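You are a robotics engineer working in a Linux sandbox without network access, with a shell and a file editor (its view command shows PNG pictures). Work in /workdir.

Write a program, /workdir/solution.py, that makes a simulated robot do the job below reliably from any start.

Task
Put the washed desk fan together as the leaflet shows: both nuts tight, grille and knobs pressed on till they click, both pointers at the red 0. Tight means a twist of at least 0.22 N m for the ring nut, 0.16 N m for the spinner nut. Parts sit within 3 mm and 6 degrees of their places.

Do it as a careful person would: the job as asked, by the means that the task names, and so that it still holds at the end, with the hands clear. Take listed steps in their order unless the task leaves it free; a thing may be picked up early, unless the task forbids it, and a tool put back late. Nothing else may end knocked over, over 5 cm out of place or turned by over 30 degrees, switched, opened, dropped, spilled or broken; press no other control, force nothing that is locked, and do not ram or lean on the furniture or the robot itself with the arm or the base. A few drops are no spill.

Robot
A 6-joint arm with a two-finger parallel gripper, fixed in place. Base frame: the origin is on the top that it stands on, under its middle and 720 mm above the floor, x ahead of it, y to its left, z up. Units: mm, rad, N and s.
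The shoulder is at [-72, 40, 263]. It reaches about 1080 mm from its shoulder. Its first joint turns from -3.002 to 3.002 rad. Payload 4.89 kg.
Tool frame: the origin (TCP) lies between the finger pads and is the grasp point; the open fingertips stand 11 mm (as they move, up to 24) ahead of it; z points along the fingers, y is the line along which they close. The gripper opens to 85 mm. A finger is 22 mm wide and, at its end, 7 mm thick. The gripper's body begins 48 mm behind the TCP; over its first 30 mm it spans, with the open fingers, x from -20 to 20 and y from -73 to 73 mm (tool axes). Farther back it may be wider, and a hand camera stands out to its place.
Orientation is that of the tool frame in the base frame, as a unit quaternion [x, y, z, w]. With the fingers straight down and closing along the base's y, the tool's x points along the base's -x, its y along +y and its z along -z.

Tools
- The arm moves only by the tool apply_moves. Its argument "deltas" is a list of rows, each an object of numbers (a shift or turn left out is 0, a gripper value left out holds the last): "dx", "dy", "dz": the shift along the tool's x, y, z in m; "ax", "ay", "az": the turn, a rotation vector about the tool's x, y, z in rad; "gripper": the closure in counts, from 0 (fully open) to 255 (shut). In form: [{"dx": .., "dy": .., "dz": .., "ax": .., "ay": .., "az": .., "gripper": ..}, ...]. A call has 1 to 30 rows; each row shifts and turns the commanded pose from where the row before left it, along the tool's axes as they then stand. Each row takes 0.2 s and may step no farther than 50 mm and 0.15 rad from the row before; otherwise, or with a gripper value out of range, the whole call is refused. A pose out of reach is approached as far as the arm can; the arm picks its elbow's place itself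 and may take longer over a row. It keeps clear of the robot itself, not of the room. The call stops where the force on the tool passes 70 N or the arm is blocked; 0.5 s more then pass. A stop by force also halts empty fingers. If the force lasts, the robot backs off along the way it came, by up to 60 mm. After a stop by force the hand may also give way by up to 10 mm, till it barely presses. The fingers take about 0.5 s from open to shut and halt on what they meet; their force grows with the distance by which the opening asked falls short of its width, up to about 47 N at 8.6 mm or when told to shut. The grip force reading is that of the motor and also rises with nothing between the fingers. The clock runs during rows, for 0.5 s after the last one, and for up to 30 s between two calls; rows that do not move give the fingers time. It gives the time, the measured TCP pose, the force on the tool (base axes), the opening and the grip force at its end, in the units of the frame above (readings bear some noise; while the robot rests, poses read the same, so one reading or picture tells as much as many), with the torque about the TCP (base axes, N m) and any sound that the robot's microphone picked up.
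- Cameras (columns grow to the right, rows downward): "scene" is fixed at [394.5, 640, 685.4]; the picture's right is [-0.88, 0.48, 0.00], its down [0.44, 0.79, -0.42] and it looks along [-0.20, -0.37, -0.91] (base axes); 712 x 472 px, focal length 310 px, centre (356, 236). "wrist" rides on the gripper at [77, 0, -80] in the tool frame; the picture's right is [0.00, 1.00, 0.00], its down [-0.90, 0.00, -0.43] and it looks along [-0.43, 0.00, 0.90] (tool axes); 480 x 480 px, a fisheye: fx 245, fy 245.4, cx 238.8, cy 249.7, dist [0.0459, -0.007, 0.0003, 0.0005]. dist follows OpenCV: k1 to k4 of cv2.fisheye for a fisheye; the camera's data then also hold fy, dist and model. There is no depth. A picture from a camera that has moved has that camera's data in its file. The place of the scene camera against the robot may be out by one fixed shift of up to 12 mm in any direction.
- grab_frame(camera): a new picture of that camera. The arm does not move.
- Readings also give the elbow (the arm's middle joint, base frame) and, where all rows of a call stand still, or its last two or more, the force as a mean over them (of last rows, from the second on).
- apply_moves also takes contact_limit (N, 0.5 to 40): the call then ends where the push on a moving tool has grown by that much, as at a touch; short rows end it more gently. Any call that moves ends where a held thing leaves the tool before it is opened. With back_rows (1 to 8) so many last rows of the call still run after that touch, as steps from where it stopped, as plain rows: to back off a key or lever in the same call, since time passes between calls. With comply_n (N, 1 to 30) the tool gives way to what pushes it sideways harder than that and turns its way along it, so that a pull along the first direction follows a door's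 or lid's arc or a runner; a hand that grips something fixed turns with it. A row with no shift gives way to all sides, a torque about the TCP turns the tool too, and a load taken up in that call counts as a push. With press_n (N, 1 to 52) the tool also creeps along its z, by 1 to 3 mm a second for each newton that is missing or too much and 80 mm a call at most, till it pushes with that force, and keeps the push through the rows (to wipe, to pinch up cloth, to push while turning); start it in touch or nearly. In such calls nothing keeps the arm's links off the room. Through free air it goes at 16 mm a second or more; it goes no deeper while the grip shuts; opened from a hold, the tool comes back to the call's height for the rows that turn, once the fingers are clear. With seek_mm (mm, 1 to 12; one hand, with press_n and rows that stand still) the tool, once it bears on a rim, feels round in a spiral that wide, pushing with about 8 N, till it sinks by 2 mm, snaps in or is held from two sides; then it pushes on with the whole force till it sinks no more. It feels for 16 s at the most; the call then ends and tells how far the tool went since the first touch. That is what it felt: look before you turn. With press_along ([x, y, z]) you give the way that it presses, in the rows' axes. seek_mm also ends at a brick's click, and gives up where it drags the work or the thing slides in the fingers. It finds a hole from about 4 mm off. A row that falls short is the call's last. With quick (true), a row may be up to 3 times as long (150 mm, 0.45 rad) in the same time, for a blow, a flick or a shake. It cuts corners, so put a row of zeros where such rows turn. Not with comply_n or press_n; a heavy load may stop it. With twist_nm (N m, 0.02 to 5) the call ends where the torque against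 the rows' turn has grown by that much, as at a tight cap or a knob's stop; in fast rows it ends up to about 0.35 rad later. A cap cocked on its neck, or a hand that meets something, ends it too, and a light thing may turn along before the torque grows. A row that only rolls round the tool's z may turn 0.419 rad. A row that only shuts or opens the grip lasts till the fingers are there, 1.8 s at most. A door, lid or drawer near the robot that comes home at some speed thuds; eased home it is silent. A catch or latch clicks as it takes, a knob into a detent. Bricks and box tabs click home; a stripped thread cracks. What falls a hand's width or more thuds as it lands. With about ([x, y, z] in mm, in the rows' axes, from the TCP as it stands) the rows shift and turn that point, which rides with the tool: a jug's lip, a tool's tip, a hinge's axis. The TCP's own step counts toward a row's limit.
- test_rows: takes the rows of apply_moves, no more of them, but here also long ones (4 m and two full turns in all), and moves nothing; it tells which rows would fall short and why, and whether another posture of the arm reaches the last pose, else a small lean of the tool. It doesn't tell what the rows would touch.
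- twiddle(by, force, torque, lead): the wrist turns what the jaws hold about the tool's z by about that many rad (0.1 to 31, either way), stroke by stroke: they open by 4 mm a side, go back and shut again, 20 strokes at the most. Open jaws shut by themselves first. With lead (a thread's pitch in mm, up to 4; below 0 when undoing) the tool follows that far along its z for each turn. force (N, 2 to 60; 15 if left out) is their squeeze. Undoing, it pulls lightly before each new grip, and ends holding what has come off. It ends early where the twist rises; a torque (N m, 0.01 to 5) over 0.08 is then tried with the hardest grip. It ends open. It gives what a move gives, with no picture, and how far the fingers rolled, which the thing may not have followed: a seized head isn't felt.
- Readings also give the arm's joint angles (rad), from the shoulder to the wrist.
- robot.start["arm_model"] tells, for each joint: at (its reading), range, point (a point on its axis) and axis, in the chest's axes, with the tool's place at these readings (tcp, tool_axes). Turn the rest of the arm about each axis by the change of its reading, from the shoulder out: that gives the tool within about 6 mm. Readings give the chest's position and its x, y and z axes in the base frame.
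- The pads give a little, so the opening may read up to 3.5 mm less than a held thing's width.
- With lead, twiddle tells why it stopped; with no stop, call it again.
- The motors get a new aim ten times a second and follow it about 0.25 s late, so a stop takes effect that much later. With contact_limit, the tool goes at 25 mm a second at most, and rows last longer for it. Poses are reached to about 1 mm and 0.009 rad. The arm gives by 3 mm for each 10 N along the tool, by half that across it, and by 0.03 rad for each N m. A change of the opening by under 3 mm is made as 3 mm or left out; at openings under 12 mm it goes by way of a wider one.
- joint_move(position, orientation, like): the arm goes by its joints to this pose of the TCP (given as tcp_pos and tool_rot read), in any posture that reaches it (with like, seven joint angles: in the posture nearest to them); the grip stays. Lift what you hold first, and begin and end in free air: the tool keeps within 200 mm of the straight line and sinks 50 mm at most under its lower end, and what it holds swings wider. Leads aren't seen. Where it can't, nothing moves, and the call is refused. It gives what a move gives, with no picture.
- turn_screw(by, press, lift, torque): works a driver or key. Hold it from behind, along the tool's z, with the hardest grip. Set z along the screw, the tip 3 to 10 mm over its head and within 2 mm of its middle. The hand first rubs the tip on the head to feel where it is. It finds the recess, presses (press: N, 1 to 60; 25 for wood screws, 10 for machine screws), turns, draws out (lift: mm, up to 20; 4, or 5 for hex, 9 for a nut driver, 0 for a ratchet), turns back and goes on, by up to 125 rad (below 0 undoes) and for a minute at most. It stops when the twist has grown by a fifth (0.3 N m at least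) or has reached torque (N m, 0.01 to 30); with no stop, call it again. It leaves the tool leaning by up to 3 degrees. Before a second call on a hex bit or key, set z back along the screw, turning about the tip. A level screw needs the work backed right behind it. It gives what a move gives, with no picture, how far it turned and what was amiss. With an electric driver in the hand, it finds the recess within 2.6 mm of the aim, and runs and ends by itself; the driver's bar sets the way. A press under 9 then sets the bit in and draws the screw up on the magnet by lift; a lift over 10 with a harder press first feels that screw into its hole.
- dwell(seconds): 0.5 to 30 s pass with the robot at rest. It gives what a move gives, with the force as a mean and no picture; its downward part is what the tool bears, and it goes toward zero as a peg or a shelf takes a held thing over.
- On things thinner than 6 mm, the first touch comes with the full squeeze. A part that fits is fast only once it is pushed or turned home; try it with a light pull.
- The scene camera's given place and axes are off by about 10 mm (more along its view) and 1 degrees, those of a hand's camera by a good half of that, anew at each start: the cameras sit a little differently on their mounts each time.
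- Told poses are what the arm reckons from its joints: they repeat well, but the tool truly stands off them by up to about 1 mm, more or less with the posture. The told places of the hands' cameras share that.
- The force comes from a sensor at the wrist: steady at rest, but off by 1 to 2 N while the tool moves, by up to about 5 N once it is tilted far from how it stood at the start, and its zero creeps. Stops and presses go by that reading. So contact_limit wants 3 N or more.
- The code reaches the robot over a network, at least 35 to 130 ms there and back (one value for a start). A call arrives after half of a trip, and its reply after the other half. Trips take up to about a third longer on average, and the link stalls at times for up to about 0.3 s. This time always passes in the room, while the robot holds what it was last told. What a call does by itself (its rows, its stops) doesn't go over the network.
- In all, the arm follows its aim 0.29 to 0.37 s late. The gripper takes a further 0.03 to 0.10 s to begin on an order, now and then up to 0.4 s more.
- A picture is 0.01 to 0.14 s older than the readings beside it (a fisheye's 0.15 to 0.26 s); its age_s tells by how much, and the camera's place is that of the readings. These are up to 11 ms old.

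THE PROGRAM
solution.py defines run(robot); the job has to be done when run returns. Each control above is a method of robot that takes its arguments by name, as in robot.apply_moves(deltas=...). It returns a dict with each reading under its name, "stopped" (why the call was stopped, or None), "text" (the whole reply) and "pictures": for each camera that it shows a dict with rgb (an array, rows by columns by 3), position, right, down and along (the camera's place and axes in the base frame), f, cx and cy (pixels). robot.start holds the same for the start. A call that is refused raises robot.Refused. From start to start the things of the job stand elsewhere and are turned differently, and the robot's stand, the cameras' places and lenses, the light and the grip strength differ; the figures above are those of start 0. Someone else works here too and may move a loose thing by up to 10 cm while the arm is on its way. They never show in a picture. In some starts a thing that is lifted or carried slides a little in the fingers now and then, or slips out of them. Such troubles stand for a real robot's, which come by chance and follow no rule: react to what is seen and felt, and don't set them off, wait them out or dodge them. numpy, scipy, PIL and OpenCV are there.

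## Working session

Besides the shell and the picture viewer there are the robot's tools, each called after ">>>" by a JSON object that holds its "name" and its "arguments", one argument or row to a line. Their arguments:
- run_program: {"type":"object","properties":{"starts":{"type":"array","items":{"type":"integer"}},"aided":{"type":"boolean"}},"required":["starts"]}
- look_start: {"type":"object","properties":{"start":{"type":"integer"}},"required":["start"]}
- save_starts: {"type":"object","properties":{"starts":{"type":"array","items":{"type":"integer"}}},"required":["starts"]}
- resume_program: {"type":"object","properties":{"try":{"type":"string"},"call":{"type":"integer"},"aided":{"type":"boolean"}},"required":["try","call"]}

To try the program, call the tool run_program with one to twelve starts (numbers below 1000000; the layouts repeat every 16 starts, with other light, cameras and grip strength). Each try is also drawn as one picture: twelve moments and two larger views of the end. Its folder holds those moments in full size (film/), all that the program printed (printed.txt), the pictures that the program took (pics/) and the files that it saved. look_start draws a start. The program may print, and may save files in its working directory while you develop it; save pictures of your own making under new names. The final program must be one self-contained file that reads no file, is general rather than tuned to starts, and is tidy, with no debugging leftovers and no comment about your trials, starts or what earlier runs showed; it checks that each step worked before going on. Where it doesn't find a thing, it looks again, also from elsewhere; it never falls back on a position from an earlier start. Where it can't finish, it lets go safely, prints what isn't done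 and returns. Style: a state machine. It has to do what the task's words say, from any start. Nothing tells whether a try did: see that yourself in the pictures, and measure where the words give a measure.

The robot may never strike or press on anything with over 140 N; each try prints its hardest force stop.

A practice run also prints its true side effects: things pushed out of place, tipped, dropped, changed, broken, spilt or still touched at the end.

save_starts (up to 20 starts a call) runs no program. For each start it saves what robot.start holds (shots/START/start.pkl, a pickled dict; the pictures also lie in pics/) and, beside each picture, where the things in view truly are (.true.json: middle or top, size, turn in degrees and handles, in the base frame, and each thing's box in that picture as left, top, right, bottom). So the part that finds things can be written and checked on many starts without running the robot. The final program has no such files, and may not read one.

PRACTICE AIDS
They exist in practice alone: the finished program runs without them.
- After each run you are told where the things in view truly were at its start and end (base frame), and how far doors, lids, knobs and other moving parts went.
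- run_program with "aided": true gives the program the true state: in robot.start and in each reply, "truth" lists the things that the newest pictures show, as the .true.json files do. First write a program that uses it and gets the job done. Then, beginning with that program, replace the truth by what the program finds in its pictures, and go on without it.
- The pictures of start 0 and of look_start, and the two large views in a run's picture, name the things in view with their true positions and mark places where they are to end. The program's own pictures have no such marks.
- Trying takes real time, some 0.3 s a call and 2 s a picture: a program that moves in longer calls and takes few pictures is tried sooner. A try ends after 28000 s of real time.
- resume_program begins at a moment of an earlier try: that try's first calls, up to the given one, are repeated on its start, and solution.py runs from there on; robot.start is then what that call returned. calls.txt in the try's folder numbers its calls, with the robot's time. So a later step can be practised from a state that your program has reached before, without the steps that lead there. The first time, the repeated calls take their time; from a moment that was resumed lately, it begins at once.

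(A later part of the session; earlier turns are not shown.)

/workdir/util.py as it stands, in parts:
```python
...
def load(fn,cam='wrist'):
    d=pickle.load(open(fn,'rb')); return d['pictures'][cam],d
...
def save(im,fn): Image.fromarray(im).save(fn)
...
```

>>> {"name": "run_program", "arguments": {
  "starts": [3],
  "aided": true
}}

```text
start 3: the program ran to its end; ended at 21 s after 275 calls; force stops 0; side effects: none; picture: runs/013_start3/film.png
truly, at the start (base frame, mm): desk fan base middle [477.0, 268.0, 89.0], turned 176.0 degrees; rear guard middle [813.0, 180.0, 23.0], turned -164.0 degrees; three-winged rotor middle [258.0, 400.0, 20.0], turned -158.0 degrees; pointer knob middle [859.0, 408.0, 14.0], turned 177.0 degrees; pointer knob middle [667.0, 402.0, 14.0], turned 145.0 degrees; ring nut middle [647.0, 284.0, 12.0], turned 108.0 degrees; spinner nut middle [57.0, 434.0, 13.0], turned 158.0 degrees; front grille middle [147.0, 242.0, 40.0], turned -178.0 degrees; teal parts tray middle [194.0, 309.0, 7.0], turned -178.0 degrees
truly, at the end (base frame, mm): desk fan base middle [477.0, 268.0, 89.0], turned 176.0 degrees; rear guard middle [813.0, 180.0, 23.0], turned -164.0 degrees; three-winged rotor middle [258.0, 400.0, 20.0], turned -158.0 degrees; pointer knob middle [859.0, 408.0, 14.0], turned 177.0 degrees; pointer knob middle [667.0, 402.0, 14.0], turned 145.0 degrees; ring nut middle [647.0, 284.0, 12.0], turned 108.0 degrees; spinner nut middle [57.0, 434.0, 13.0], turned 158.0 degrees; front grille middle [147.0, 242.0, 40.0], turned -178.0 degrees; teal parts tray middle [194.0, 309.0, 7.0], turned -178.0 degrees
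```

```bash
cd /workdir; cat runs/013*/log.txt | cut -c1-700
```

```text
go [249.2, 449.5, 300.4] e [-0.8 -0.5  0.4] [ 2. -2.  2.] F [-0.2, 0.6, -0.1] M [-0.1, -0.04, 0.0] w 85.1 0.1 t 2.3 
would fall short: row 1 (row 1: the arm would meet the robot's body; short by 97.0 mm and 0.0 rad; no clear posture reaches the last pose from here; it does with the tool turned by [-0.524, 0.0, 0.0] rad about the base axes) dict_keys(['stopped', 'text', 'would fall short', 'truth', 'pictures'])
every row is in reach dict_keys(['stopped', 'text', 'every row is in reach', 'truth', 'pictures'])
0 85 [(60, 280), (140, 260), (220, 220)]
0 170 [(60, 310), (140, 310), (220, 190)]
0 280 [(60, None), (140, None), (220, 340)]
1.5 85 [(60, 280), (140, 260), (220, 220)]
1.5 170 [(60, 310), (140, 310), (220, 190)]
1.5 280 [(60, None), (140, None), (220, 340)]
-1.5 85 [(60, 280), (140, 260), (220, 220)]
-1.5 170 [(60, 310), (140, 310), (220, 190)]
-1.5 280 [(60, None), (140, None), (220, 340)]
3.1 85 [(60, 280), (140, 260), (220, 220)]
3.1 170 [(60, 310), (140, 310), (220, 190)]
3.1 280 [(60, None), (140, None), (220, 340)]
30 [850]
100 [850]
200 []
300 []
```

```bash
cd /workdir; mkdir -p src; cat > src/a_head.py <<'EOF'
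"""Puts the desk fan together in the leaflet's order.

Order: both knobs, rear guard, ring nut, rotor, spinner nut, front grille.
The hand camera is first calibrated on the scales printed on the fan's base.
Each part then passes through the states FIND, PICK, PLACE and FASTEN, and
each state checks its own result. Lengths are in mm, angles in rad.

A pose is [x, y, z, yaw, roll, lean]: yaw is the direction from the hand
camera to the fingers, lean a turn about the line along which they close.
"""
from dataclasses import dataclass, field

import cv2
import numpy as np
from scipy import ndimage
from scipy.optimize import least_squares
from scipy.spatial.transform import Rotation

UP = np.array([0.0, 0, 1, 0, 0, 0])
FINGERS_DOWN = np.diag([-1.0, 1, -1])


class Trouble(Exception):
    """A step did not work."""


def wrap(angle):
    return (angle + np.pi) % (2 * np.pi) - np.pi


def heading(angle):
    return np.stack([np.cos(angle), np.sin(angle), np.zeros_like(angle)], -1)


def turn(vector):
    return cv2.Rodrigues(np.array(vector, float))[0]


def axes_of(pose):
    """The tool's axes, as columns, at a pose."""
    return turn([0, 0, pose[3]]) @ turn([pose[4], pose[5], 0]) @ FINGERS_DOWN


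def pose_of(position, axes, yaw_near):
    """The pose with these axes whose yaw lies nearest to yaw_near."""
    x, y, z, w = Rotation.from_matrix(axes @ FINGERS_DOWN).as_quat()
    yaw = yaw_near + wrap(2 * np.arctan2(z, w) - yaw_near)
    tilt = Rotation.from_matrix(turn([0, 0, -yaw]) @ axes @ FINGERS_DOWN).as_rotvec()
    return np.r_[position, yaw, tilt[:2]]


def tip_reach(opening):
    """How far the fingertips stand ahead of the TCP: they swing on an arc."""
    return np.sqrt(57.0 ** 2 - (opening / 2 - 6) ** 2) - 33


EOF
cat > src/b_arm.py <<'EOF'
# ---------------------------------------------------------------- the arm

STILL = {"dx": 0.0}
FREE_RADIUS = 420   # nearer than this to its first joint, the arm has to stay low


class Arm:
    """Moves to poses in the base frame and keeps track of the commanded one."""

    def __init__(self, robot):
        self.robot = robot
        self.last = robot.start
        model = robot.start["arm_model"]
        chest = np.array(robot.start["chest position"])
        point, axis = np.array(model["point"]) + chest, np.array(model["axis"])
        tcp = np.array(model["tcp"]) + chest
        self.pivot = point[0]
        self.side = (tcp - point[0]) @ axis[1]
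        self.span = sum(np.linalg.norm(np.cross(point[j] - point[i], axis[1]))
                        for i, j in ((1, 3), (3, 4)))
        self.hand_length = (tcp - point[5]) @ axis[6]
        self.wrist_length = abs((tcp - point[5]) @ axis[5])
        self.roll_limit = model["range"][6][1] - 0.12
        self.aim = self.pose

    @property
    def pose(self):
        joints = self.last["joint angles"]
        axes = Rotation.from_quat(self.last["tool_rot"]).as_matrix()
        return pose_of(self.last["tcp_pos"], axes, joints[0] - joints[6])

    @property
    def width(self):
        return self.last["width"]

    def polar(self, place):
        x, y = place[0] - self.pivot[0], place[1] - self.pivot[1]
        return np.hypot(x, y), np.arctan2(y, x)

    def swing(self, place):
        """The first joint's angle with the wrist over a place."""
        radius, bearing = self.polar(place)
        return bearing - np.arcsin(min(1.0, self.side / radius))

    def at(self, position, yaw, lean=0.0):
        """A pose, with its yaw in the turn that the last joint covers."""
        middle = self.swing(position)
        return np.r_[position, middle + wrap(yaw - middle), 0, lean]

    def easy(self, pose):
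        """Whether a pose keeps the elbow bent and the last joint off its stops."""
        axes = axes_of(pose)
        wrist = pose[:3] - self.hand_length * axes[:, 2]
        swing = self.swing(wrist)
        across = heading(swing + np.pi / 2)
        outward = np.cross(axes[:, 2], across)
        outward /= np.linalg.norm(outward)
        joint = wrist - self.wrist_length * outward - self.side * across
        roll = np.arctan2(outward @ axes[:, 1], -outward @ axes[:, 0])
        return (np.linalg.norm(joint - self.pivot) < self.span - 10
                and abs(roll) < self.roll_limit and abs(swing - pose[3] - roll) < 1)

    def reaches(self, *poses):
        """Whether the arm can go to these poses, one after the other."""
        if not all(self.easy(pose) for pose in poses):
            return False
        if all(self.polar(pose)[0] >= FREE_RADIUS for pose in poses):
            return True
        path = [*self.arc(self.aim, self.outside(poses[0]), 5), *poses]
        return "would fall short" not in self.robot.test_rows(deltas=self.rows(path))["text"]

    def outside(self, pose):
        radius, bearing = self.polar(pose)
        return pose + np.r_[max(0, FREE_RADIUS - radius) * heading(bearing), 0, 0, 0]

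    def arc(self, start, goal, count):
        """Poses from start to goal on a curve round the first joint."""
        path = np.linspace(start, goal, count)
        radius, bearing = np.linspace(self.polar(start), self.polar(goal), count).T
        path[:, :2] = self.pivot[:2] + radius[:, None] * heading(bearing)[:, :2]
        return path

    @staticmethod
    def rows(path):
        rows = []
        for before, after in zip(path, path[1:]):
            axes = axes_of(before)
            shift = axes.T @ (after[:3] - before[:3]) / 1000
            twist = Rotation.from_matrix(axes.T @ axes_of(after)).as_rotvec()
            rows.append(dict(zip(("dx", "dy", "dz", "ax", "ay", "az"), map(float, [*shift, *twist]))))
        return rows

    def send(self, rows, **options):
        """Runs rows; tells whether all of them ran."""
        for first in range(0, len(rows), 30):
            self.last = self.robot.apply_moves(deltas=rows[first:first + 30], **options)
            if self.last["stopped"] or "out of reach" in self.last["text"]:
                self.aim = self.pose
                return False
        return True

    def move(self, *goals, step=40.0):
        """Goes through free air, starting and stopping smoothly."""
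        corners = np.array([self.aim, *goals])
        legs = np.diff(corners, axis=0)
        time = np.r_[0, np.cumsum(1e-6 + np.maximum(np.linalg.norm(legs[:, :3], axis=1) / step,
                                                    np.linalg.norm(legs[:, 3:], axis=1) / 0.13))]
        count = int(np.ceil(time[-1]))
        pace = np.convolve(np.ones(count), np.ones(min(count, 3)))
        ticks = np.r_[0, np.cumsum(pace)] / pace.sum() * time[-1]
        path = np.stack([np.interp(ticks, time, column) for column in corners.T], 1)
        if not self.send(self.rows(path) + [STILL] * 2):
            raise Trouble(self.last["stopped"] or "a pose is out of reach")
        self.aim = corners[-1] + 0.7 * (self.pose - corners[-1])

    def ease_down(self, goal, drop=6.0):
        """Comes down on a pose in short steps, each of which takes out the error left."""
        for share in (0.66, 0.33, 0.0):
            self.move(goal + UP * drop * share, step=20)

    def feel(self, goal, force=4.0, step=1.0):
        """Goes slowly toward a pose; tells whether it touched something on the way."""
        count = int(np.ceil(np.linalg.norm(goal[:3] - self.aim[:3]) / step)) + 1
        if self.send(self.rows(np.linspace(self.aim, goal, count + 1)) + [STILL], contact_limit=force):
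            self.aim = goal.copy()
            return False
        if "force" not in (self.last["stopped"] or ""):
            raise Trouble(self.last["stopped"] or "a pose is out of reach")
        return True

    def press(self, force, rows=6, **options):
        """Pushes straight down; tells whether something snapped home."""
        down = -axes_of(self.pose)[2]
        self.send([STILL] * rows, press_n=force, press_along=[float(part) for part in down], **options)
        self.aim = self.pose
        return self.heard("snap", "click")

    def heard(self, *sounds):
        return any(sound in str(self.last.get("heard", "")) for sound in sounds)

    def rise(self, height):
        """Goes straight up, by so much more as the arm has given way under a push."""
        give = 0.45 * max(0.0, self.last["contact_force"][2] - 2)
        self.move(self.aim + UP * (height + give), step=15)
        self.aim = self.pose

    def grip(self, opening):
        counts = int(round(255 * (1 - min(opening, 85) / 85)))
        self.send([{"gripper": counts}, STILL, STILL])

    def travel(self, goal, obstacles, floor, load=()):
        """Goes to a pose no higher than the hand and its load need to clear all things."""
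        stops = [self.aim, self.outside(self.aim), self.outside(goal), goal]
        if np.linalg.norm(goal[:2] - self.aim[:2]) < 40:
            stops = [self.aim, goal]
        path = np.concatenate([self.arc(a, b, 25) for a, b in zip(stops, stops[1:])])
        body = np.array([*hand_shape(self.width), *load])
        need = np.array([pose[2] - clearance(pose, body, obstacles, floor, 12) for pose in path])
        run = np.r_[0, np.cumsum(np.linalg.norm(np.diff(path[:, [0, 1, 3]] * [1, 1, 80], axis=0), axis=1))]
        need = ndimage.maximum_filter1d(need, 3)
        ramps = need[None] - 1.5 * np.abs(run[:, None] - run[None])
        path[:, 2] = np.maximum(path[:, 2], ramps.max(1))
        self.move(*path, goal, step=32 if len(load) else 45)


def hand_shape(opening):
    """The hand's underside as discs: x, y, z in the tool frame, and radius."""
    pairs = [(opening / 2 + 4, tip_reach(opening), 12), (opening / 2 + 16, tip_reach(opening) - 32, 18),
             (opening / 4 + 30, -38, 24)]
    return [(0, side * y, z, radius) for y, z, radius in pairs for side in (-1, 1)] + [
        (0, 0, -48, 40), (80, 0, -60, 30), (-45, 0, -80, 28), (0, 0, -175, 170)]


def clearance(pose, body, obstacles, floor=-np.inf, margin=0.0):
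    """How far a body of discs could sink from a pose. An obstacle is x, y, top, radius."""
    points = pose[:3] + body[:, :3] @ axes_of(pose).T
    room = points[:, 2].min() - floor
    for x, y, top, radius in obstacles:
        over = np.hypot(points[:, 0] - x, points[:, 1] - y) < radius + body[:, 3] + margin
        if over.any():
            room = min(room, points[over, 2].min() - top - margin)
    return room


EOF
cat > src/c_view.py <<'EOF'
# ---------------------------------------------------------------- pictures

CAMERA = np.array([77.0, 0, -80])   # roughly where the hand camera is, in the tool frame


class View:
    """A picture of the hand camera; mount is the camera's error of place and aim."""

    def __init__(self, picture, pose, opening, mount):
        self.picture, self.pose, self.opening = picture, pose, opening
        self.rgb = picture["rgb"].astype(np.float32)
        self.set_mount(mount)
        self.clear = self.clear_mask()

    def set_mount(self, mount):
        told = np.array([self.picture[name] for name in ("right", "down", "along")]).T
        self.eye = self.picture["position"] + told @ mount[:3]
        self.axes = told @ turn(mount[3:])

    def project(self, points):
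        lens = self.picture
        local = (points - self.eye) @ self.axes
        off_axis = np.maximum(np.hypot(local[..., 0], local[..., 1]), 1e-9)
        angle = np.arctan2(off_axis, local[..., 2])
        scale = angle * np.polyval([*lens["dist"][::-1], 1], angle ** 2) / off_axis
        return local[..., :2] * scale[..., None] * [lens["f"], lens["fy"]] + [lens["cx"], lens["cy"]]

    def clear_mask(self):
        """1 where the picture shows neither the hand nor the lens's dark corners."""
        mask = np.zeros(self.rgb.shape[:2], np.uint8)
        cv2.circle(mask, (int(self.picture["cx"]), int(self.picture["cy"])), int(1.1 * self.picture["f"]), 1, -1)
        gap, tip = self.opening / 2, tip_reach(self.opening)
        cuts = [(11.5, gap, gap + 8, tip), (11.5, gap, gap + 14, tip - 34), (18, gap - 1, gap + 32, tip - 36),
                (20, gap / 2 - 4, gap / 2 + 52, -45), (38, 0, 75, -50), (38, 0, 75, -75)]
        for side in (-1, 1):
            for pair in zip(cuts, cuts[1:]):
                corners = [(sign * x, side * y, z) for x, *ys, z in pair for y in ys for sign in (-1, 1)]
                pixels = self.project(self.pose[:3] + np.array(corners) @ axes_of(self.pose).T)
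                cv2.fillConvexPoly(mask, cv2.convexHull(np.round(pixels).astype(np.int32)), 0)
        return mask.astype(np.float32)

    def sample(self, pixels):
        """The colours at a grid of pixels, and whether each is in clear view."""
        grid = pixels.astype(np.float32)
        return (np.maximum(cv2.remap(self.rgb, grid, None, cv2.INTER_CUBIC), 0),
                cv2.remap(self.clear, grid, None, cv2.INTER_LINEAR) > 0.99)

    def plan(self, centre, reach, grain, yaw=0.0):
        """A level square seen from straight above: colours, clear view and each cell's place."""
        steps = np.arange(-round(reach / grain), round(reach / grain) + 1) * grain
        places = centre + steps[None, :, None] * heading(yaw) + steps[:, None, None] * heading(yaw + np.pi / 2)
        return *self.sample(self.project(places)), places


def disc(radius):
    size = 2 * int(radius) + 1
    return cv2.getStructuringElement(cv2.MORPH_ELLIPSE, (size, size))


def blur(image, sigma):
    return cv2.GaussianBlur(image.astype(np.float32), (0, 0), sigma)


EOF
cat > src/d_base.py <<'EOF'
# ---------------------------------------------------------------- the fan's base

# The base's own frame lies midway between the stems, with y toward the motor.
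PANEL_TOP = 28.0
STEMS = np.array([[-42.0, 0], [42.0, 0]])
SHAFT = np.array([0.0, 120])
SCALE = np.array([[0, 21.3], [14.96, 14.55], [20.92, -0.46], [15.37, -15.46]])
DIGITS = np.concatenate([stem + SCALE for stem in STEMS])   # the middles of their ink


def on_base(base, spots, height):
    """Where spots of the base lie; base is its x, y and yaw."""
    spots = np.asarray(spots, float)
    return (np.array([base[0], base[1], height]) + spots[..., :1] * heading(base[2])
            + spots[..., 1:] * heading(base[2] + np.pi / 2))


def ink(colours, grain):
    """How much darker than their surroundings thin strokes are, from 0 to 1."""
    green = blur(colours[..., 1], 0.7) + 8
    return 1 - green / cv2.morphologyEx(green, cv2.MORPH_CLOSE, disc(4 / grain))


def search_base(view):
    """The base's place, from the pattern of its print anywhere in a view, or None."""
    grain, half = 1.5, 50
    colours, clear, places = view.plan(np.r_[view.eye[:2], PANEL_TOP], 390, grain)
    marks = blur(ink(colours, grain) * clear, 1.2)
    marks += 0.01 * (np.indices(marks.shape).sum(0) % 2)   # keeps blank areas from matching
    words = [stem + [x, -26.5] for stem in STEMS for x in np.linspace(-14, 14, 6)]
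    matches = []
    for yaw in np.arange(-np.pi, np.pi, np.radians(3)):
        pattern = np.zeros((2 * half + 1,) * 2, np.float32)
        for x, y, _ in on_base([0, 0, yaw], [*DIGITS, *words], 0) / grain + half:
            pattern[round(y), round(x)] = 1
        _, score, _, (column, row) = cv2.minMaxLoc(cv2.matchTemplate(marks, blur(pattern, 2), cv2.TM_CCOEFF_NORMED))
        matches.append((score, *places[row + half, column + half, :2], yaw))
    for _, *guess in sorted(matches, reverse=True)[:12]:
        base = track_base(view, np.array(guess))
        if base is not None:
            return base
    return None


def read_digits(view, base):
    """The indices and the pixels of the digits that show near their expected places."""
    grain, found = 0.3, {}
    for index, digit in enumerate(on_base(base, DIGITS, PANEL_TOP)):
        colours, clear, places = view.plan(digit, 12, grain, base[2])
        marks, middle = ink(colours, grain), digit
        for _ in range(5):
            offset = (places - middle) @ turn([0, 0, base[2]])
            window = (np.abs(offset[..., 0]) < 5) & (np.abs(offset[..., 1]) < 6)
            weight = np.maximum(marks - 0.3 * marks[window].max(), 1e-9) * window
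            middle = np.tensordot(weight, places, 2) / weight.sum()
        paper = cv2.morphologyEx(colours[..., 1], cv2.MORPH_CLOSE, disc(4 / grain))[window]
        if (clear[window].all() and marks[window].max() > 0.15 and paper.min() > 0.7 * paper.max()
                and np.linalg.norm(middle - digit) < 6):
            found[index] = view.project(middle)
    return list(found), np.array(list(found.values()))


def digit_errors(view, base, digits, height=PANEL_TOP):
    indices, pixels = digits
    return (view.project(on_base(base, DIGITS[indices], height)) - pixels).ravel()


def track_base(view, base):
    """The base's place refined from a guess, or None if its digits aren't there."""
    for _ in range(2):
        digits = read_digits(view, base)
        if len(digits[0]) < 6:
            return None
        base = least_squares(lambda guess: digit_errors(view, guess, digits), base, loss="soft_l1", f_scale=0.3).x
    loose = least_squares(lambda guess: digit_errors(view, guess, digits, guess[3]), np.r_[base, PANEL_TOP])
    return base if np.sqrt(np.mean(loose.fun ** 2)) < 0.5 else None


def calibrate(views, base):
    """The camera's mount and the base's place that fit all views, and the error left in pixels."""
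    mount = np.zeros(6)
    guesses = [search_base(view) for view in views]
    for _ in range(2):
        seen = [(view, read_digits(view, guess)) for view, guess in zip(views, guesses) if guess is not None]
        seen = [(view, digits) for view, digits in seen if digits[0]]
        if len(seen) < 3:
            raise Trouble("the base's scales can't be read")

        def errors(unknown):
            for view in views:
                view.set_mount(unknown[:6])
            return np.concatenate([unknown[:6] * [0.02, 0.02, 0.01, 10, 10, 10]]
                                  + [digit_errors(view, unknown[6:], digits) for view, digits in seen])

        fit = least_squares(errors, np.r_[mount, base], loss="soft_l1", f_scale=0.4, x_scale="jac")
        error = np.sqrt(np.mean(errors(fit.x) ** 2))
        mount, base = fit.x[:6], fit.x[6:]
        guesses = [base] * len(views)
    return mount, base, error


EOF
cat > src/dev.py <<'EOF'


import pickle, builtins
np.set_printoptions(suppress=True, linewidth=200, precision=2)
def print(*a):
    with open('log.txt', 'a') as f: builtins.print(*a, file=f)
STD={'stopped','text','time_s','tcp_pos','tool_rot','contact_force','moment','width','grasp_force','joint angles','elbow',"joints allow a turn about the tool's z of",'chest position','chest axes','truth','pictures','mean force','stops so far'}
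EOF
cat > exp11.py <<'EOF'
def run(robot):
    arm=Arm(robot); mount=np.zeros(6); data=[]
    def look(tag):
        r=robot.grab_frame(camera='wrist'); data.append(dict(tag=tag,picture=r['pictures']['wrist'],pose=arm.pose,opening=arm.width,truth=r['truth']))
        return View(r['pictures']['wrist'],arm.pose,arm.width,mount)
    try:
        arm.move(arm.aim+UP*max(0,330-arm.aim[2]))
        arm.travel(arm.at([460,400,310],np.pi/2),[],280)
        v=look('survey'); base=search_base(v); print(base)
        obs=[(*on_base(base,SHAFT,178),18),(*on_base(base,SHAFT,112),58)]
        views=[]; arm.grip(70)
        yaws=sorted((arm.at(base[:3],base[2]+a)[3] for a in (0,np.pi/2,np.pi)),reverse=True)
        for yaw in yaws:
            for z in (190,85):
                arm.travel(arm.at(on_base(base,[10,0],z)+35*heading(yaw),yaw),obs,55); views.append(look('cal'))
        mount,base,err=calibrate(views,base); print(mount*[1,1,1,1e3,1e3,1e3],base,err)
        things={}
        for p in ([740,400,290],[200,430,290]):
            arm.travel(arm.at(p,np.pi/2),obs,95); look('survey')
            for t in data[-1]['truth']:
                if 'tray' not in t['name'] and 'fan' not in t['name']: things[t['name'],tuple(t['centre'])]=t
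        arm.grip(45)
        for t in sorted(things.values(),key=lambda t:t['centre'][0]):
            c=np.array(t['centre']); r,b=arm.polar(c); top=t['foot_top_z'][1]
            cands=[]
            for off in (0,30,60,100,140):
                for yaw in np.arange(-3,3.1,.3):
                    p=arm.at(np.r_[c[:2],top+90]+off*heading(b)*np.sign(600-r)+77*heading(yaw),yaw)
                    cands.append((off+3*abs(p[3]-arm.aim[3]),p))
            p=next(p for _,p in sorted(cands,key=lambda c:c[0]) if arm.reaches(p))
            arm.travel(p,obs,95); look('over '+t['name'])
            cands=[]
            y0=np.random.uniform(-1.5,2)
            for lean in np.arange(-.5,.51,.1):
                for yaw in np.arange(-3,3.1,.3):
                    p=arm.at(np.r_[c[:2],top+15],yaw,lean); p[:3]-=22*axes_of(p)[:,2]
                    if clearance(p,np.array(hand_shape(45)),obs+[(*u['centre'][:2],u['foot_top_z'][1],u['size'][0]/2) for u in data[-1]['truth'] if 'tray' not in u['name'] and 'fan' not in u['name']])>8:
                        cands.append((abs(lean)*30+abs(p[3]-y0),p))
            p=next((p for _,p in sorted(cands,key=lambda c:c[0]) if arm.reaches(p+UP*15,p)),None)
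            if p is None: print('no hover',t); continue
            arm.travel(p,obs,55); look('hover '+t['name']); print(t['name'],p,arm.pose-p)
    except Trouble as e: print('TROUBLE',e,arm.last['text'])
    finally: pickle.dump((mount,data),open('data.pkl','wb'))
EOF
cat src/a_head.py src/b_arm.py src/c_view.py src/d_base.py > core.py; cat core.py src/dev.py exp11.py > solution.py
cat > t1.py <<'EOF'
from core import *
import util,time
m=np.load('m8.npy');ims=[]
for f in ['003_start8/base_top','003_start8/panel','003_start8/stem0','005_start8/g_near','005_start8/k0_near','005_start8/k0_at']:
    p,d=util.load(f'runs/{f}.pkl'); l=d['last']
    v=View(p,pose_of(l['tcp_pos'],Rotation.from_quat(l['tool_rot']).as_matrix(),0),l['width'],m)
    t=time.time();print(search_base(v),time.time()-t)
    im=p['rgb'].copy(); im[cv2.Canny((v.clear*255).astype(np.uint8),10,20)>0]=(255,0,0); ims.append(im[200:])
util.save(util.grid(ims[2:],2),'pics/a.png')
EOF
python3 t1.py
```

```text
[453.84437128 435.01937193  -3.16242153] 0.5926709175109863
[453.57763518 435.50746105  -3.16218899] 0.5759518146514893
[453.81748625 435.13048965  -3.16362028] 0.5561428070068359
None 0.681901216506958
[453.27979851 434.67393406  -3.16209271] 0.5547530651092529
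None 0.6796436309814453
```

View /workdir/pics/a.png

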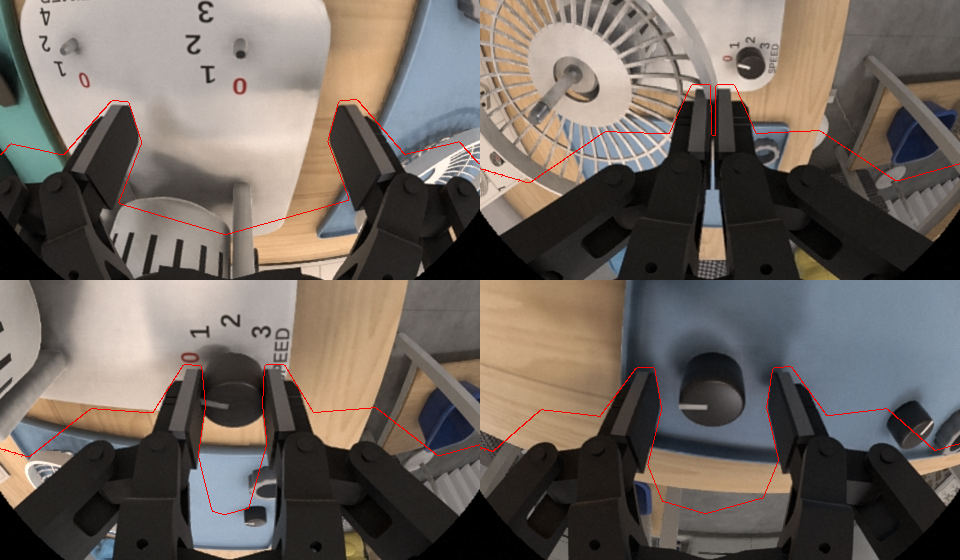

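```bash
cd /workdir; sed -i 's/gap + 32, tip - 36/gap + 24, tip - 36/; s|gap / 2 + 52|gap / 4 + 58|' src/c_view.py; cat src/a_head.py src/b_arm.py src/c_view.py src/d_base.py > core.py; cat core.py src/dev.py exp11.py > solution.py
```

```text
(no output)
```

>>> {"name": "run_program", "arguments": {
  "starts": [3,9],
  "aided": true
}}

```text
start 3: the program crashed; ended at 73 s after 37 calls; force stops 0; side effects: none; picture: runs/014_start3/film.png
truly, at the start (base frame, mm): desk fan base middle [477.0, 268.0, 89.0], turned 176.0 degrees; rear guard middle [813.0, 180.0, 23.0], turned -164.0 degrees; three-winged rotor middle [258.0, 400.0, 20.0], turned -158.0 degrees; pointer knob middle [859.0, 408.0, 14.0], turned 177.0 degrees; pointer knob middle [667.0, 402.0, 14.0], turned 145.0 degrees; ring nut middle [647.0, 284.0, 12.0], turned 108.0 degrees; spinner nut middle [57.0, 434.0, 13.0], turned 158.0 degrees; front grille middle [147.0, 242.0, 40.0], turned -178.0 degrees; teal parts tray middle [194.0, 309.0, 7.0], turned -178.0 degrees
truly, at the end (base frame, mm): desk fan base middle [477.0, 268.0, 89.0], turned 176.0 degrees; rear guard middle [813.0, 180.0, 23.0], turned -164.0 degrees; three-winged rotor middle [258.0, 400.0, 20.0], turned -158.0 degrees; pointer knob middle [859.0, 408.0, 14.0], turned 177.0 degrees; pointer knob middle [667.0, 402.0, 14.0], turned 145.0 degrees; ring nut middle [647.0, 284.0, 12.0], turned 108.0 degrees; spinner nut middle [57.0, 434.0, 13.0], turned 158.0 degrees; front grille middle [147.0, 242.0, 40.0], turned -178.0 degrees; blue parts tray middle [751.0, 273.0, 7.0], turned -177.0 degrees; blue t-shirt middle [1063.0, 111.0, 32.0], its own corners (two of the hem, then the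 upper outer ends) [[984.0, 107.0, 1.0], [1056.0, 115.0, 1.0], [1112.0, 13.0, 1.0], [1008.0, 188.0, 1.0]], the middle of its top edge [1147.0, 89.0, 5.0], 20% lying open
Traceback (most recent call last):
  File "solution.py", line 448, in run
    if clearance(p,np.array(hand_shape(45)),obs+[(*u['centre'][:2],u['foot_top_z'][1],u['size'][0]/2) for u in data[-1]['truth'] if 'tray' not in u['name'] and 'fan' not in u['name']])>8:
                                                                   ~^^^^^^^^^^^^^^
KeyError: 'foot_top_z'

start 9: the program crashed; ended at 74 s after 41 calls; force stops 0; side effects: none; picture: runs/014_start9/film.png
truly, at the start (base frame, mm): desk fan base middle [466.0, 286.0, 89.0], turned 6.0 degrees; rear guard middle [760.0, 236.0, 22.0], turned -2.0 degrees; three-winged rotor middle [249.0, 427.0, 20.0], turned -158.0 degrees; pointer knob middle [919.0, 396.0, 10.0], turned -144.0 degrees; pointer knob middle [767.0, 454.0, 14.0], turned -177.0 degrees; ring nut middle [643.0, 438.0, 12.0], turned -140.0 degrees; spinner nut middle [71.0, 456.0, 13.0], turned -11.0 degrees; front grille middle [138.0, 270.0, 40.0], turned -178.0 degrees; teal parts tray middle [186.0, 336.0, 7.0], turned -178.0 degrees
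truly, at the end (base frame, mm): desk fan base middle [466.0, 286.0, 89.0], turned 6.0 degrees; rear guard middle [760.0, 236.0, 22.0], turned -2.0 degrees; three-winged rotor middle [249.0, 427.0, 20.0], turned -158.0 degrees; pointer knob middle [919.0, 396.0, 10.0], turned -144.0 degrees; pointer knob middle [767.0, 454.0, 14.0], turned -177.0 degrees; ring nut middle [643.0, 438.0, 12.0], turned -140.0 degrees; spinner nut middle [71.0, 456.0, 13.0], turned -11.0 degrees; front grille middle [138.0, 270.0, 40.0], turned -178.0 degrees; blue parts tray middle [744.0, 320.0, 7.0], turned 179.0 degrees; blue t-shirt middle [1063.0, 161.0, 32.0], its own corners (two of the hem, then the upper outer ends) [[984.0, 157.0, 1.0], [1056.0, 165.0, 1.0], [1112.0, 63.0, 1.0], [1008.0, 238.0, 1.0]], the middle of its top edge [1147.0, 139.0, 5.0], 20% lying open; desk fan leaflet middle [530.0, -50.0, 133.0], turned -169.0 degrees
Traceback (most recent call last):
  File "solution.py", line 448, in run
    if clearance(p,np.array(hand_shape(45)),obs+[(*u['centre'][:2],u['foot_top_z'][1],u['size'][0]/2) for u in data[-1]['truth'] if 'tray' not in u['name'] and 'fan' not in u['name']])>8:
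                                                                   ~^^^^^^^^^^^^^^
KeyError: 'foot_top_z'
```

```bash
cd /workdir; cat runs/01[45]*/log.txt | cut -c1-300
```

```text
[487.07 354.95   3.07]
[ 1.1  -0.33 -2.16 -3.32 -1.84 23.6 ] [483.55 354.27   3.05] 0.1800380828755749
spinner nut [ 57.  434.   58.   -0.3   0.   -0. ] [ 0.   0.1  0.4  0.  -0.   0. ]
front grille [147.  242.  113.    1.5   0.   -0. ] [ 0.2  1.2  0.  -0.   0.  -0. ]
three-winged rotor [258.  400.   73.    0.9   0.   -0. ] [ 0.9  -0.1  -0.2   0.    0.01 -0.  ]
[471.05 198.9    0.1 ]
[ -2.21  -1.18   1.09  -6.38   7.53 -26.39] [475.13 200.92   0.12] 0.1683240409205886
spinner nut [ 71.  456.   58.    0.3   0.   -0. ] [ 0.1 -0.5  0.7 -0.  -0.  -0. ]
front grille [138.  270.  113.   -0.9   0.   -0. ] [-0.6   0.4  -0.1  -0.    0.   -0.01]
three-winged rotor [249.  427.   73.    1.5   0.   -0. ] [ 0.2 -0.3  0.2 -0.   0.   0. ]
ring nut [643. 438.  57.  -0.   0.  -0.] [-0.2   0.5   0.3   0.    0.01 -0.  ]
```

```bash
cd /workdir; sed -i "s/truth=r\['truth'\]))/truth=[t for t in r['truth'] if 'foot_top_z' in t]))/" exp11.py; cat core.py src/dev.py exp11.py > solution.py
```

```text
(no output)
```

>>> {"name": "run_program", "arguments": {
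  "starts": [2,3,5,9,11,12,14,26],
  "aided": true
}}

```text
start 2: the program ran to its end; ended at 84 s after 51 calls; force stops 0; side effects: none; picture: runs/015_start2/film.png
truly, at the start (base frame, mm): desk fan base middle [466.0, 325.0, 89.0], turned 177.0 degrees; rear guard middle [766.0, 272.0, 22.0], turned -146.0 degrees; three-winged rotor middle [255.0, 432.0, 20.0], turned -160.0 degrees; pointer knob middle [906.0, 425.0, 14.0], turned -69.0 degrees; pointer knob middle [765.0, 441.0, 14.0], turned -51.0 degrees; ring nut middle [708.0, 491.0, 12.0], turned 89.0 degrees; spinner nut middle [117.0, 461.0, 13.0], turned 109.0 degrees; front grille middle [137.0, 279.0, 40.0], turned 180.0 degrees; teal parts tray middle [188.0, 344.0, 7.0], turned 180.0 degrees
truly, at the end (base frame, mm): desk fan base middle [466.0, 325.0, 89.0], turned 177.0 degrees; rear guard middle [766.0, 272.0, 22.0], turned -146.0 degrees; three-winged rotor middle [255.0, 432.0, 20.0], turned -160.0 degrees; pointer knob middle [906.0, 425.0, 14.0], turned -69.0 degrees; pointer knob middle [765.0, 441.0, 14.0], turned -51.0 degrees; ring nut middle [708.0, 491.0, 12.0], turned 89.0 degrees; spinner nut middle [98.0, 395.0, 13.0], turned 106.0 degrees; front grille middle [137.0, 279.0, 40.0], turned 180.0 degrees; blue parts tray middle [769.0, 348.0, 7.0], turned 176.0 degrees; blue t-shirt middle [1063.0, 161.0, 32.0], its own corners (two of the hem, then the upper outer ends) [[984.0, 157.0, 1.0], [1056.0, 165.0, 1.0], [1112.0, 63.0, 1.0], [1008.0, 238.0, 1.0]], the middle of its top edge [1147.0, 139.0, 5.0], 20% lying open

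start 3: the program ran to its end; ended at 104 s after 52 calls; force stops 0; side effects: none; picture: runs/015_start3/film.png
truly, at the start (base frame, mm): desk fan base middle [477.0, 268.0, 89.0], turned 176.0 degrees; rear guard middle [813.0, 180.0, 23.0], turned -164.0 degrees; three-winged rotor middle [258.0, 400.0, 20.0], turned -158.0 degrees; pointer knob middle [859.0, 408.0, 14.0], turned 177.0 degrees; pointer knob middle [667.0, 402.0, 14.0], turned 145.0 degrees; ring nut middle [647.0, 284.0, 12.0], turned 108.0 degrees; spinner nut middle [57.0, 434.0, 13.0], turned 158.0 degrees; front grille middle [147.0, 242.0, 40.0], turned -178.0 degrees; teal parts tray middle [194.0, 309.0, 7.0], turned -178.0 degrees
truly, at the end (base frame, mm): desk fan base middle [477.0, 268.0, 89.0], turned 176.0 degrees; rear guard middle [813.0, 180.0, 23.0], turned -164.0 degrees; three-winged rotor middle [258.0, 400.0, 20.0], turned -158.0 degrees; pointer knob middle [859.0, 408.0, 14.0], turned 177.0 degrees; pointer knob middle [667.0, 402.0, 14.0], turned 145.0 degrees; ring nut middle [647.0, 284.0, 12.0], turned 108.0 degrees; spinner nut middle [57.0, 434.0, 13.0], turned 158.0 degrees; front grille middle [147.0, 242.0, 40.0], turned -178.0 degrees; blue parts tray middle [751.0, 273.0, 7.0], turned -177.0 degrees; blue t-shirt middle [1063.0, 111.0, 32.0], its own corners (two of the hem, then the upper outer ends) [[984.0, 107.0, 1.0], [1056.0, 115.0, 1.0], [1112.0, 13.0, 1.0], [1008.0, 188.0, 1.0]], the middle of its top edge [1147.0, 89.0, 5.0], 20% lying open

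start 5: the program ran to its end; ended at 98 s after 54 calls; force stops 0; side effects: none; picture: runs/015_start5/film.png
truly, at the start (base frame, mm): desk fan base middle [464.0, 330.0, 89.0], turned 179.0 degrees; rear guard middle [830.0, 264.0, 22.0], turned -90.0 degrees; three-winged rotor middle [267.0, 439.0, 20.0], turned -164.0 degrees; pointer knob middle [878.0, 491.0, 14.0], turned -48.0 degrees; pointer knob middle [782.0, 482.0, 14.0], turned -116.0 degrees; ring nut middle [656.0, 382.0, 12.0], turned 7.0 degrees; spinner nut middle [115.0, 434.0, 13.0], turned -23.0 degrees; front grille middle [140.0, 294.0, 40.0], turned 176.0 degrees; desk fan leaflet middle [442.0, -15.0, 133.0], turned 172.0 degrees
truly, at the end (base frame, mm): desk fan base middle [464.0, 330.0, 89.0], turned 179.0 degrees; rear guard middle [816.0, 324.0, 22.0], turned -89.0 degrees; three-winged rotor middle [267.0, 439.0, 20.0], turned -164.0 degrees; pointer knob middle [878.0, 491.0, 14.0], turned -48.0 degrees; pointer knob middle [782.0, 482.0, 14.0], turned -116.0 degrees; ring nut middle [656.0, 382.0, 12.0], turned 7.0 degrees; spinner nut middle [115.0, 434.0, 13.0], turned -23.0 degrees; front grille middle [140.0, 294.0, 40.0], turned 176.0 degrees; blue parts tray middle [772.0, 339.0, 7.0], turned -176.0 degrees; blue t-shirt middle [1063.0, 161.0, 32.0], its own corners (two of the hem, then the upper outer ends) [[984.0, 157.0, 1.0], [1056.0, 165.0, 1.0], [1112.0, 63.0, 1.0], [1008.0, 238.0, 1.0]], the middle of its top edge [1147.0, 139.0, 5.0], 20% lying open

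start 9: the program ran to its end; ended at 91 s after 51 calls; force stops 0; side effects: none; picture: runs/015_start9/film.png
truly, at the start (base frame, mm): desk fan base middle [466.0, 286.0, 89.0], turned 6.0 degrees; rear guard middle [760.0, 236.0, 22.0], turned -2.0 degrees; three-winged rotor middle [249.0, 427.0, 20.0], turned -158.0 degrees; pointer knob middle [919.0, 396.0, 10.0], turned -144.0 degrees; pointer knob middle [767.0, 454.0, 14.0], turned -177.0 degrees; ring nut middle [643.0, 438.0, 12.0], turned -140.0 degrees; spinner nut middle [71.0, 456.0, 13.0], turned -11.0 degrees; front grille middle [138.0, 270.0, 40.0], turned -178.0 degrees; teal parts tray middle [186.0, 336.0, 7.0], turned -178.0 degrees
truly, at the end (base frame, mm): desk fan base middle [466.0, 286.0, 89.0], turned 6.0 degrees; rear guard middle [760.0, 236.0, 22.0], turned -2.0 degrees; three-winged rotor middle [249.0, 427.0, 20.0], turned -158.0 degrees; pointer knob middle [919.0, 396.0, 10.0], turned -144.0 degrees; pointer knob middle [767.0, 454.0, 14.0], turned -177.0 degrees; ring nut middle [643.0, 438.0, 12.0], turned -140.0 degrees; spinner nut middle [71.0, 456.0, 13.0], turned -11.0 degrees; front grille middle [138.0, 270.0, 40.0], turned -178.0 degrees; blue parts tray middle [744.0, 320.0, 7.0], turned 179.0 degrees; blue t-shirt middle [1063.0, 161.0, 32.0], its own corners (two of the hem, then the upper outer ends) [[984.0, 157.0, 1.0], [1056.0, 165.0, 1.0], [1112.0, 63.0, 1.0], [1008.0, 238.0, 1.0]], the middle of its top edge [1147.0, 139.0, 5.0], 20% lying open

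start 11: the program ran to its end; ended at 98 s after 53 calls; force stops 0; side effects: none; picture: runs/015_start11/film.png
truly, at the start (base frame, mm): desk fan base middle [419.0, 276.0, 89.0], turned -3.0 degrees; rear guard middle [780.0, 302.0, 22.0], turned 174.0 degrees; three-winged rotor middle [210.0, 423.0, 20.0], turned -162.0 degrees; pointer knob middle [863.0, 490.0, 14.0], turned -33.0 degrees; pointer knob middle [694.0, 460.0, 14.0], turned -57.0 degrees; ring nut middle [610.0, 430.0, 12.0], turned 89.0 degrees; spinner nut middle [41.0, 453.0, 13.0], turned 113.0 degrees; front grille middle [89.0, 273.0, 40.0], turned 178.0 degrees; teal parts tray middle [141.0, 337.0, 7.0], turned 178.0 degrees
truly, at the end (base frame, mm): desk fan base middle [419.0, 276.0, 89.0], turned -3.0 degrees; rear guard middle [780.0, 302.0, 22.0], turned 174.0 degrees; three-winged rotor middle [210.0, 423.0, 20.0], turned -162.0 degrees; pointer knob middle [863.0, 490.0, 14.0], turned -33.0 degrees; pointer knob middle [757.0, 422.0, 14.0], turned -61.0 degrees; ring nut middle [610.0, 430.0, 12.0], turned 89.0 degrees; spinner nut middle [41.0, 453.0, 13.0], turned 113.0 degrees; front grille middle [89.0, 273.0, 40.0], turned 178.0 degrees; blue parts tray middle [720.0, 353.0, 7.0], turned 178.0 degrees; blue t-shirt middle [1013.0, 161.0, 32.0], its own corners (two of the hem, then the upper outer ends) [[934.0, 157.0, 1.0], [1006.0, 165.0, 1.0], [1062.0, 63.0, 1.0], [958.0, 238.0, 1.0]], the middle of its top edge [1097.0, 139.0, 5.0], 20% lying open

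start 12: the program ran to its end; ended at 96 s after 51 calls; force stops 0; side effects: none; picture: runs/015_start12/film.png
truly, at the start (base frame, mm): desk fan base middle [425.0, 356.0, 89.0], turned -170.0 degrees; rear guard middle [756.0, 258.0, 22.0], turned 174.0 degrees; three-winged rotor middle [207.0, 431.0, 20.0], turned -160.0 degrees; pointer knob middle [841.0, 521.0, 10.0], turned -133.0 degrees; pointer knob middle [767.0, 402.0, 14.0], turned 170.0 degrees; ring nut middle [608.0, 391.0, 12.0], turned 40.0 degrees; spinner nut middle [15.0, 469.0, 13.0], turned -103.0 degrees; front grille middle [90.0, 277.0, 40.0], turned -180.0 degrees; blue parts tray middle [704.0, 340.0, 7.0], turned 165.0 degrees; desk fan leaflet middle [472.0, -31.0, 133.0], turned -176.0 degrees
truly, at the end (base frame, mm): desk fan base middle [425.0, 356.0, 89.0], turned -170.0 degrees; rear guard middle [756.0, 258.0, 22.0], turned 174.0 degrees; three-winged rotor middle [207.0, 431.0, 20.0], turned -160.0 degrees; pointer knob middle [841.0, 521.0, 10.0], turned -133.0 degrees; pointer knob middle [767.0, 402.0, 14.0], turned 170.0 degrees; ring nut middle [608.0, 391.0, 12.0], turned 40.0 degrees; spinner nut middle [15.0, 469.0, 13.0], turned -103.0 degrees; front grille middle [90.0, 277.0, 40.0], turned -180.0 degrees; blue parts tray middle [704.0, 340.0, 7.0], turned 165.0 degrees; blue t-shirt middle [1013.0, 161.0, 32.0], its own corners (two of the hem, then the upper outer ends) [[934.0, 157.0, 1.0], [1006.0, 165.0, 1.0], [1062.0, 63.0, 1.0], [958.0, 238.0, 1.0]], the middle of its top edge [1097.0, 139.0, 5.0], 20% lying open

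start 14: the program ran to its end; ended at 99 s after 72 calls; force stops 0; side effects: none; picture: runs/015_start14/film.png
truly, at the start (base frame, mm): desk fan base middle [494.0, 343.0, 89.0], turned 180.0 degrees; rear guard middle [783.0, 234.0, 23.0], turned -113.0 degrees; three-winged rotor middle [259.0, 408.0, 20.0], turned -166.0 degrees; pointer knob middle [859.0, 403.0, 14.0], turned 168.0 degrees; pointer knob middle [702.0, 508.0, 10.0], turned -99.0 degrees; ring nut middle [663.0, 438.0, 12.0], turned -84.0 degrees; spinner nut middle [85.0, 485.0, 13.0], turned 103.0 degrees; front grille middle [127.0, 268.0, 40.0], turned 174.0 degrees; teal parts tray middle [184.0, 327.0, 7.0], turned 174.0 degrees
truly, at the end (base frame, mm): desk fan base middle [494.0, 343.0, 89.0], turned 180.0 degrees; rear guard middle [746.0, 271.0, 22.0], turned -112.0 degrees; three-winged rotor middle [259.0, 408.0, 20.0], turned -166.0 degrees; pointer knob middle [859.0, 403.0, 14.0], turned 168.0 degrees; pointer knob middle [702.0, 508.0, 10.0], turned -99.0 degrees; ring nut middle [663.0, 438.0, 12.0], turned -84.0 degrees; spinner nut middle [85.0, 485.0, 13.0], turned 103.0 degrees; front grille middle [127.0, 268.0, 40.0], turned 174.0 degrees; blue parts tray middle [780.0, 330.0, 7.0], turned -176.0 degrees; blue t-shirt middle [1063.0, 161.0, 32.0], its own corners (two of the hem, then the upper outer ends) [[984.0, 157.0, 1.0], [1056.0, 165.0, 1.0], [1112.0, 63.0, 1.0], [1008.0, 238.0, 1.0]], the middle of its top edge [1147.0, 139.0, 5.0], 20% lying open

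start 26: the program ran to its end; ended at 106 s after 52 calls; force stops 0; side effects: none; picture: runs/015_start26/film.png
truly, at the start (base frame, mm): desk fan base middle [485.0, 365.0, 89.0], turned 176.0 degrees; rear guard middle [828.0, 283.0, 22.0], turned -174.0 degrees; three-winged rotor middle [270.0, 409.0, 20.0], turned -167.0 degrees; pointer knob middle [898.0, 454.0, 14.0], turned 149.0 degrees; pointer knob middle [704.0, 460.0, 14.0], turned 26.0 degrees; ring nut middle [663.0, 344.0, 12.0], turned -176.0 degrees; spinner nut middle [98.0, 401.0, 13.0], turned -79.0 degrees; front grille middle [136.0, 270.0, 40.0], turned 173.0 degrees; teal parts tray middle [193.0, 329.0, 7.0], turned 173.0 degrees
truly, at the end (base frame, mm): desk fan base middle [485.0, 365.0, 89.0], turned 176.0 degrees; rear guard middle [828.0, 283.0, 22.0], turned -174.0 degrees; three-winged rotor middle [270.0, 409.0, 20.0], turned -167.0 degrees; pointer knob middle [898.0, 454.0, 14.0], turned 149.0 degrees; pointer knob middle [704.0, 460.0, 14.0], turned 26.0 degrees; ring nut middle [663.0, 344.0, 12.0], turned -176.0 degrees; spinner nut middle [98.0, 401.0, 13.0], turned -79.0 degrees; front grille middle [136.0, 270.0, 40.0], turned 173.0 degrees; blue parts tray middle [782.0, 333.0, 7.0], turned -174.0 degrees; blue t-shirt middle [1063.0, 161.0, 32.0], its own corners (two of the hem, then the upper outer ends) [[984.0, 157.0, 1.0], [1056.0, 165.0, 1.0], [1112.0, 63.0, 1.0], [1008.0, 238.0, 1.0]], the middle of its top edge [1147.0, 139.0, 5.0], 20% lying open
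```

```bash
cd /workdir; for d in runs/015*; do echo $d; sed -n 2p $d/log.txt; grep -E "TROUBLE|no hover|grille" $d/log.txt | cut -c1-200; done
```

```text
runs/015_start11
[ 3.64 -3.04 -1.42  0.93  2.45 14.26] [414.15 190.45  -0.06] 0.13975915728941102
front grille [ 89.  273.  113.   -1.5   0.   -0. ] [ 0.3 -0.8 -0.5  0.  -0.  -0. ]
runs/015_start12
[-1.82 -1.27 -9.71 -2.53 -4.46  7.1 ] [410.03 440.62  -2.98] 0.15944950170663671
front grille [ 90.  277.  113.    0.3   0.   -0. ] [-0.2  0.4 -0.5 -0.   0.  -0. ]
runs/015_start14
[ 0.05  0.19 13.5   4.18 -0.92 21.99] [493.81 429.49  -3.16] 0.1817930798546916
front grille [129.1  267.35 112.89  -0.3    0.     0.1 ] [-0.2  -0.05  0.01 -0.    0.   -0.  ]
runs/015_start2
[  1.22  -1.82  -7.49  -8.91  18.59 -42.25] [469.97 410.64   3.13] 0.1778761786391183
front grille [137.  279.  113.    0.9   0.   -0. ] [ 0.1  0.  -0.2 -0.  -0.  -0. ]
runs/015_start26
[ -0.91  -3.58  12.75  -0.52  11.95 -13.05] [492.07 451.21   3.09] 0.16156742606990482
front grille [136.  270.  113.    1.5   0.   -0. ] [ 0.   -0.2   0.4  -0.01 -0.    0.  ]
runs/015_start3
[  2.95  -0.35  -2.23  -3.81 -19.77  60.66] [483.51 354.06   3.01] 0.19899965456994015
front grille [147.  242.  113.    1.8   0.   -0. ] [ 0.7  1.5 -0.2  0.   0.   0. ]
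runs/015_start5
[  0.29   1.91  -1.2  -10.21  -3.13   2.37] [465.93 416.07  -3.17] 0.21246800230380714
front grille [140.  294.  113.    0.6   0.   -0. ] [ 0.  -0.4  0.  -0.  -0.  -0. ]
runs/015_start9
[-1.65 -1.4   1.14 -6.91  0.36 -6.65] [475.13 201.03   0.1 ] 0.15184038412011802
front grille [138. 270. 113.  -0.   0.  -0.] [-0.7   0.4  -0.2  -0.01  0.    0.  ]
```

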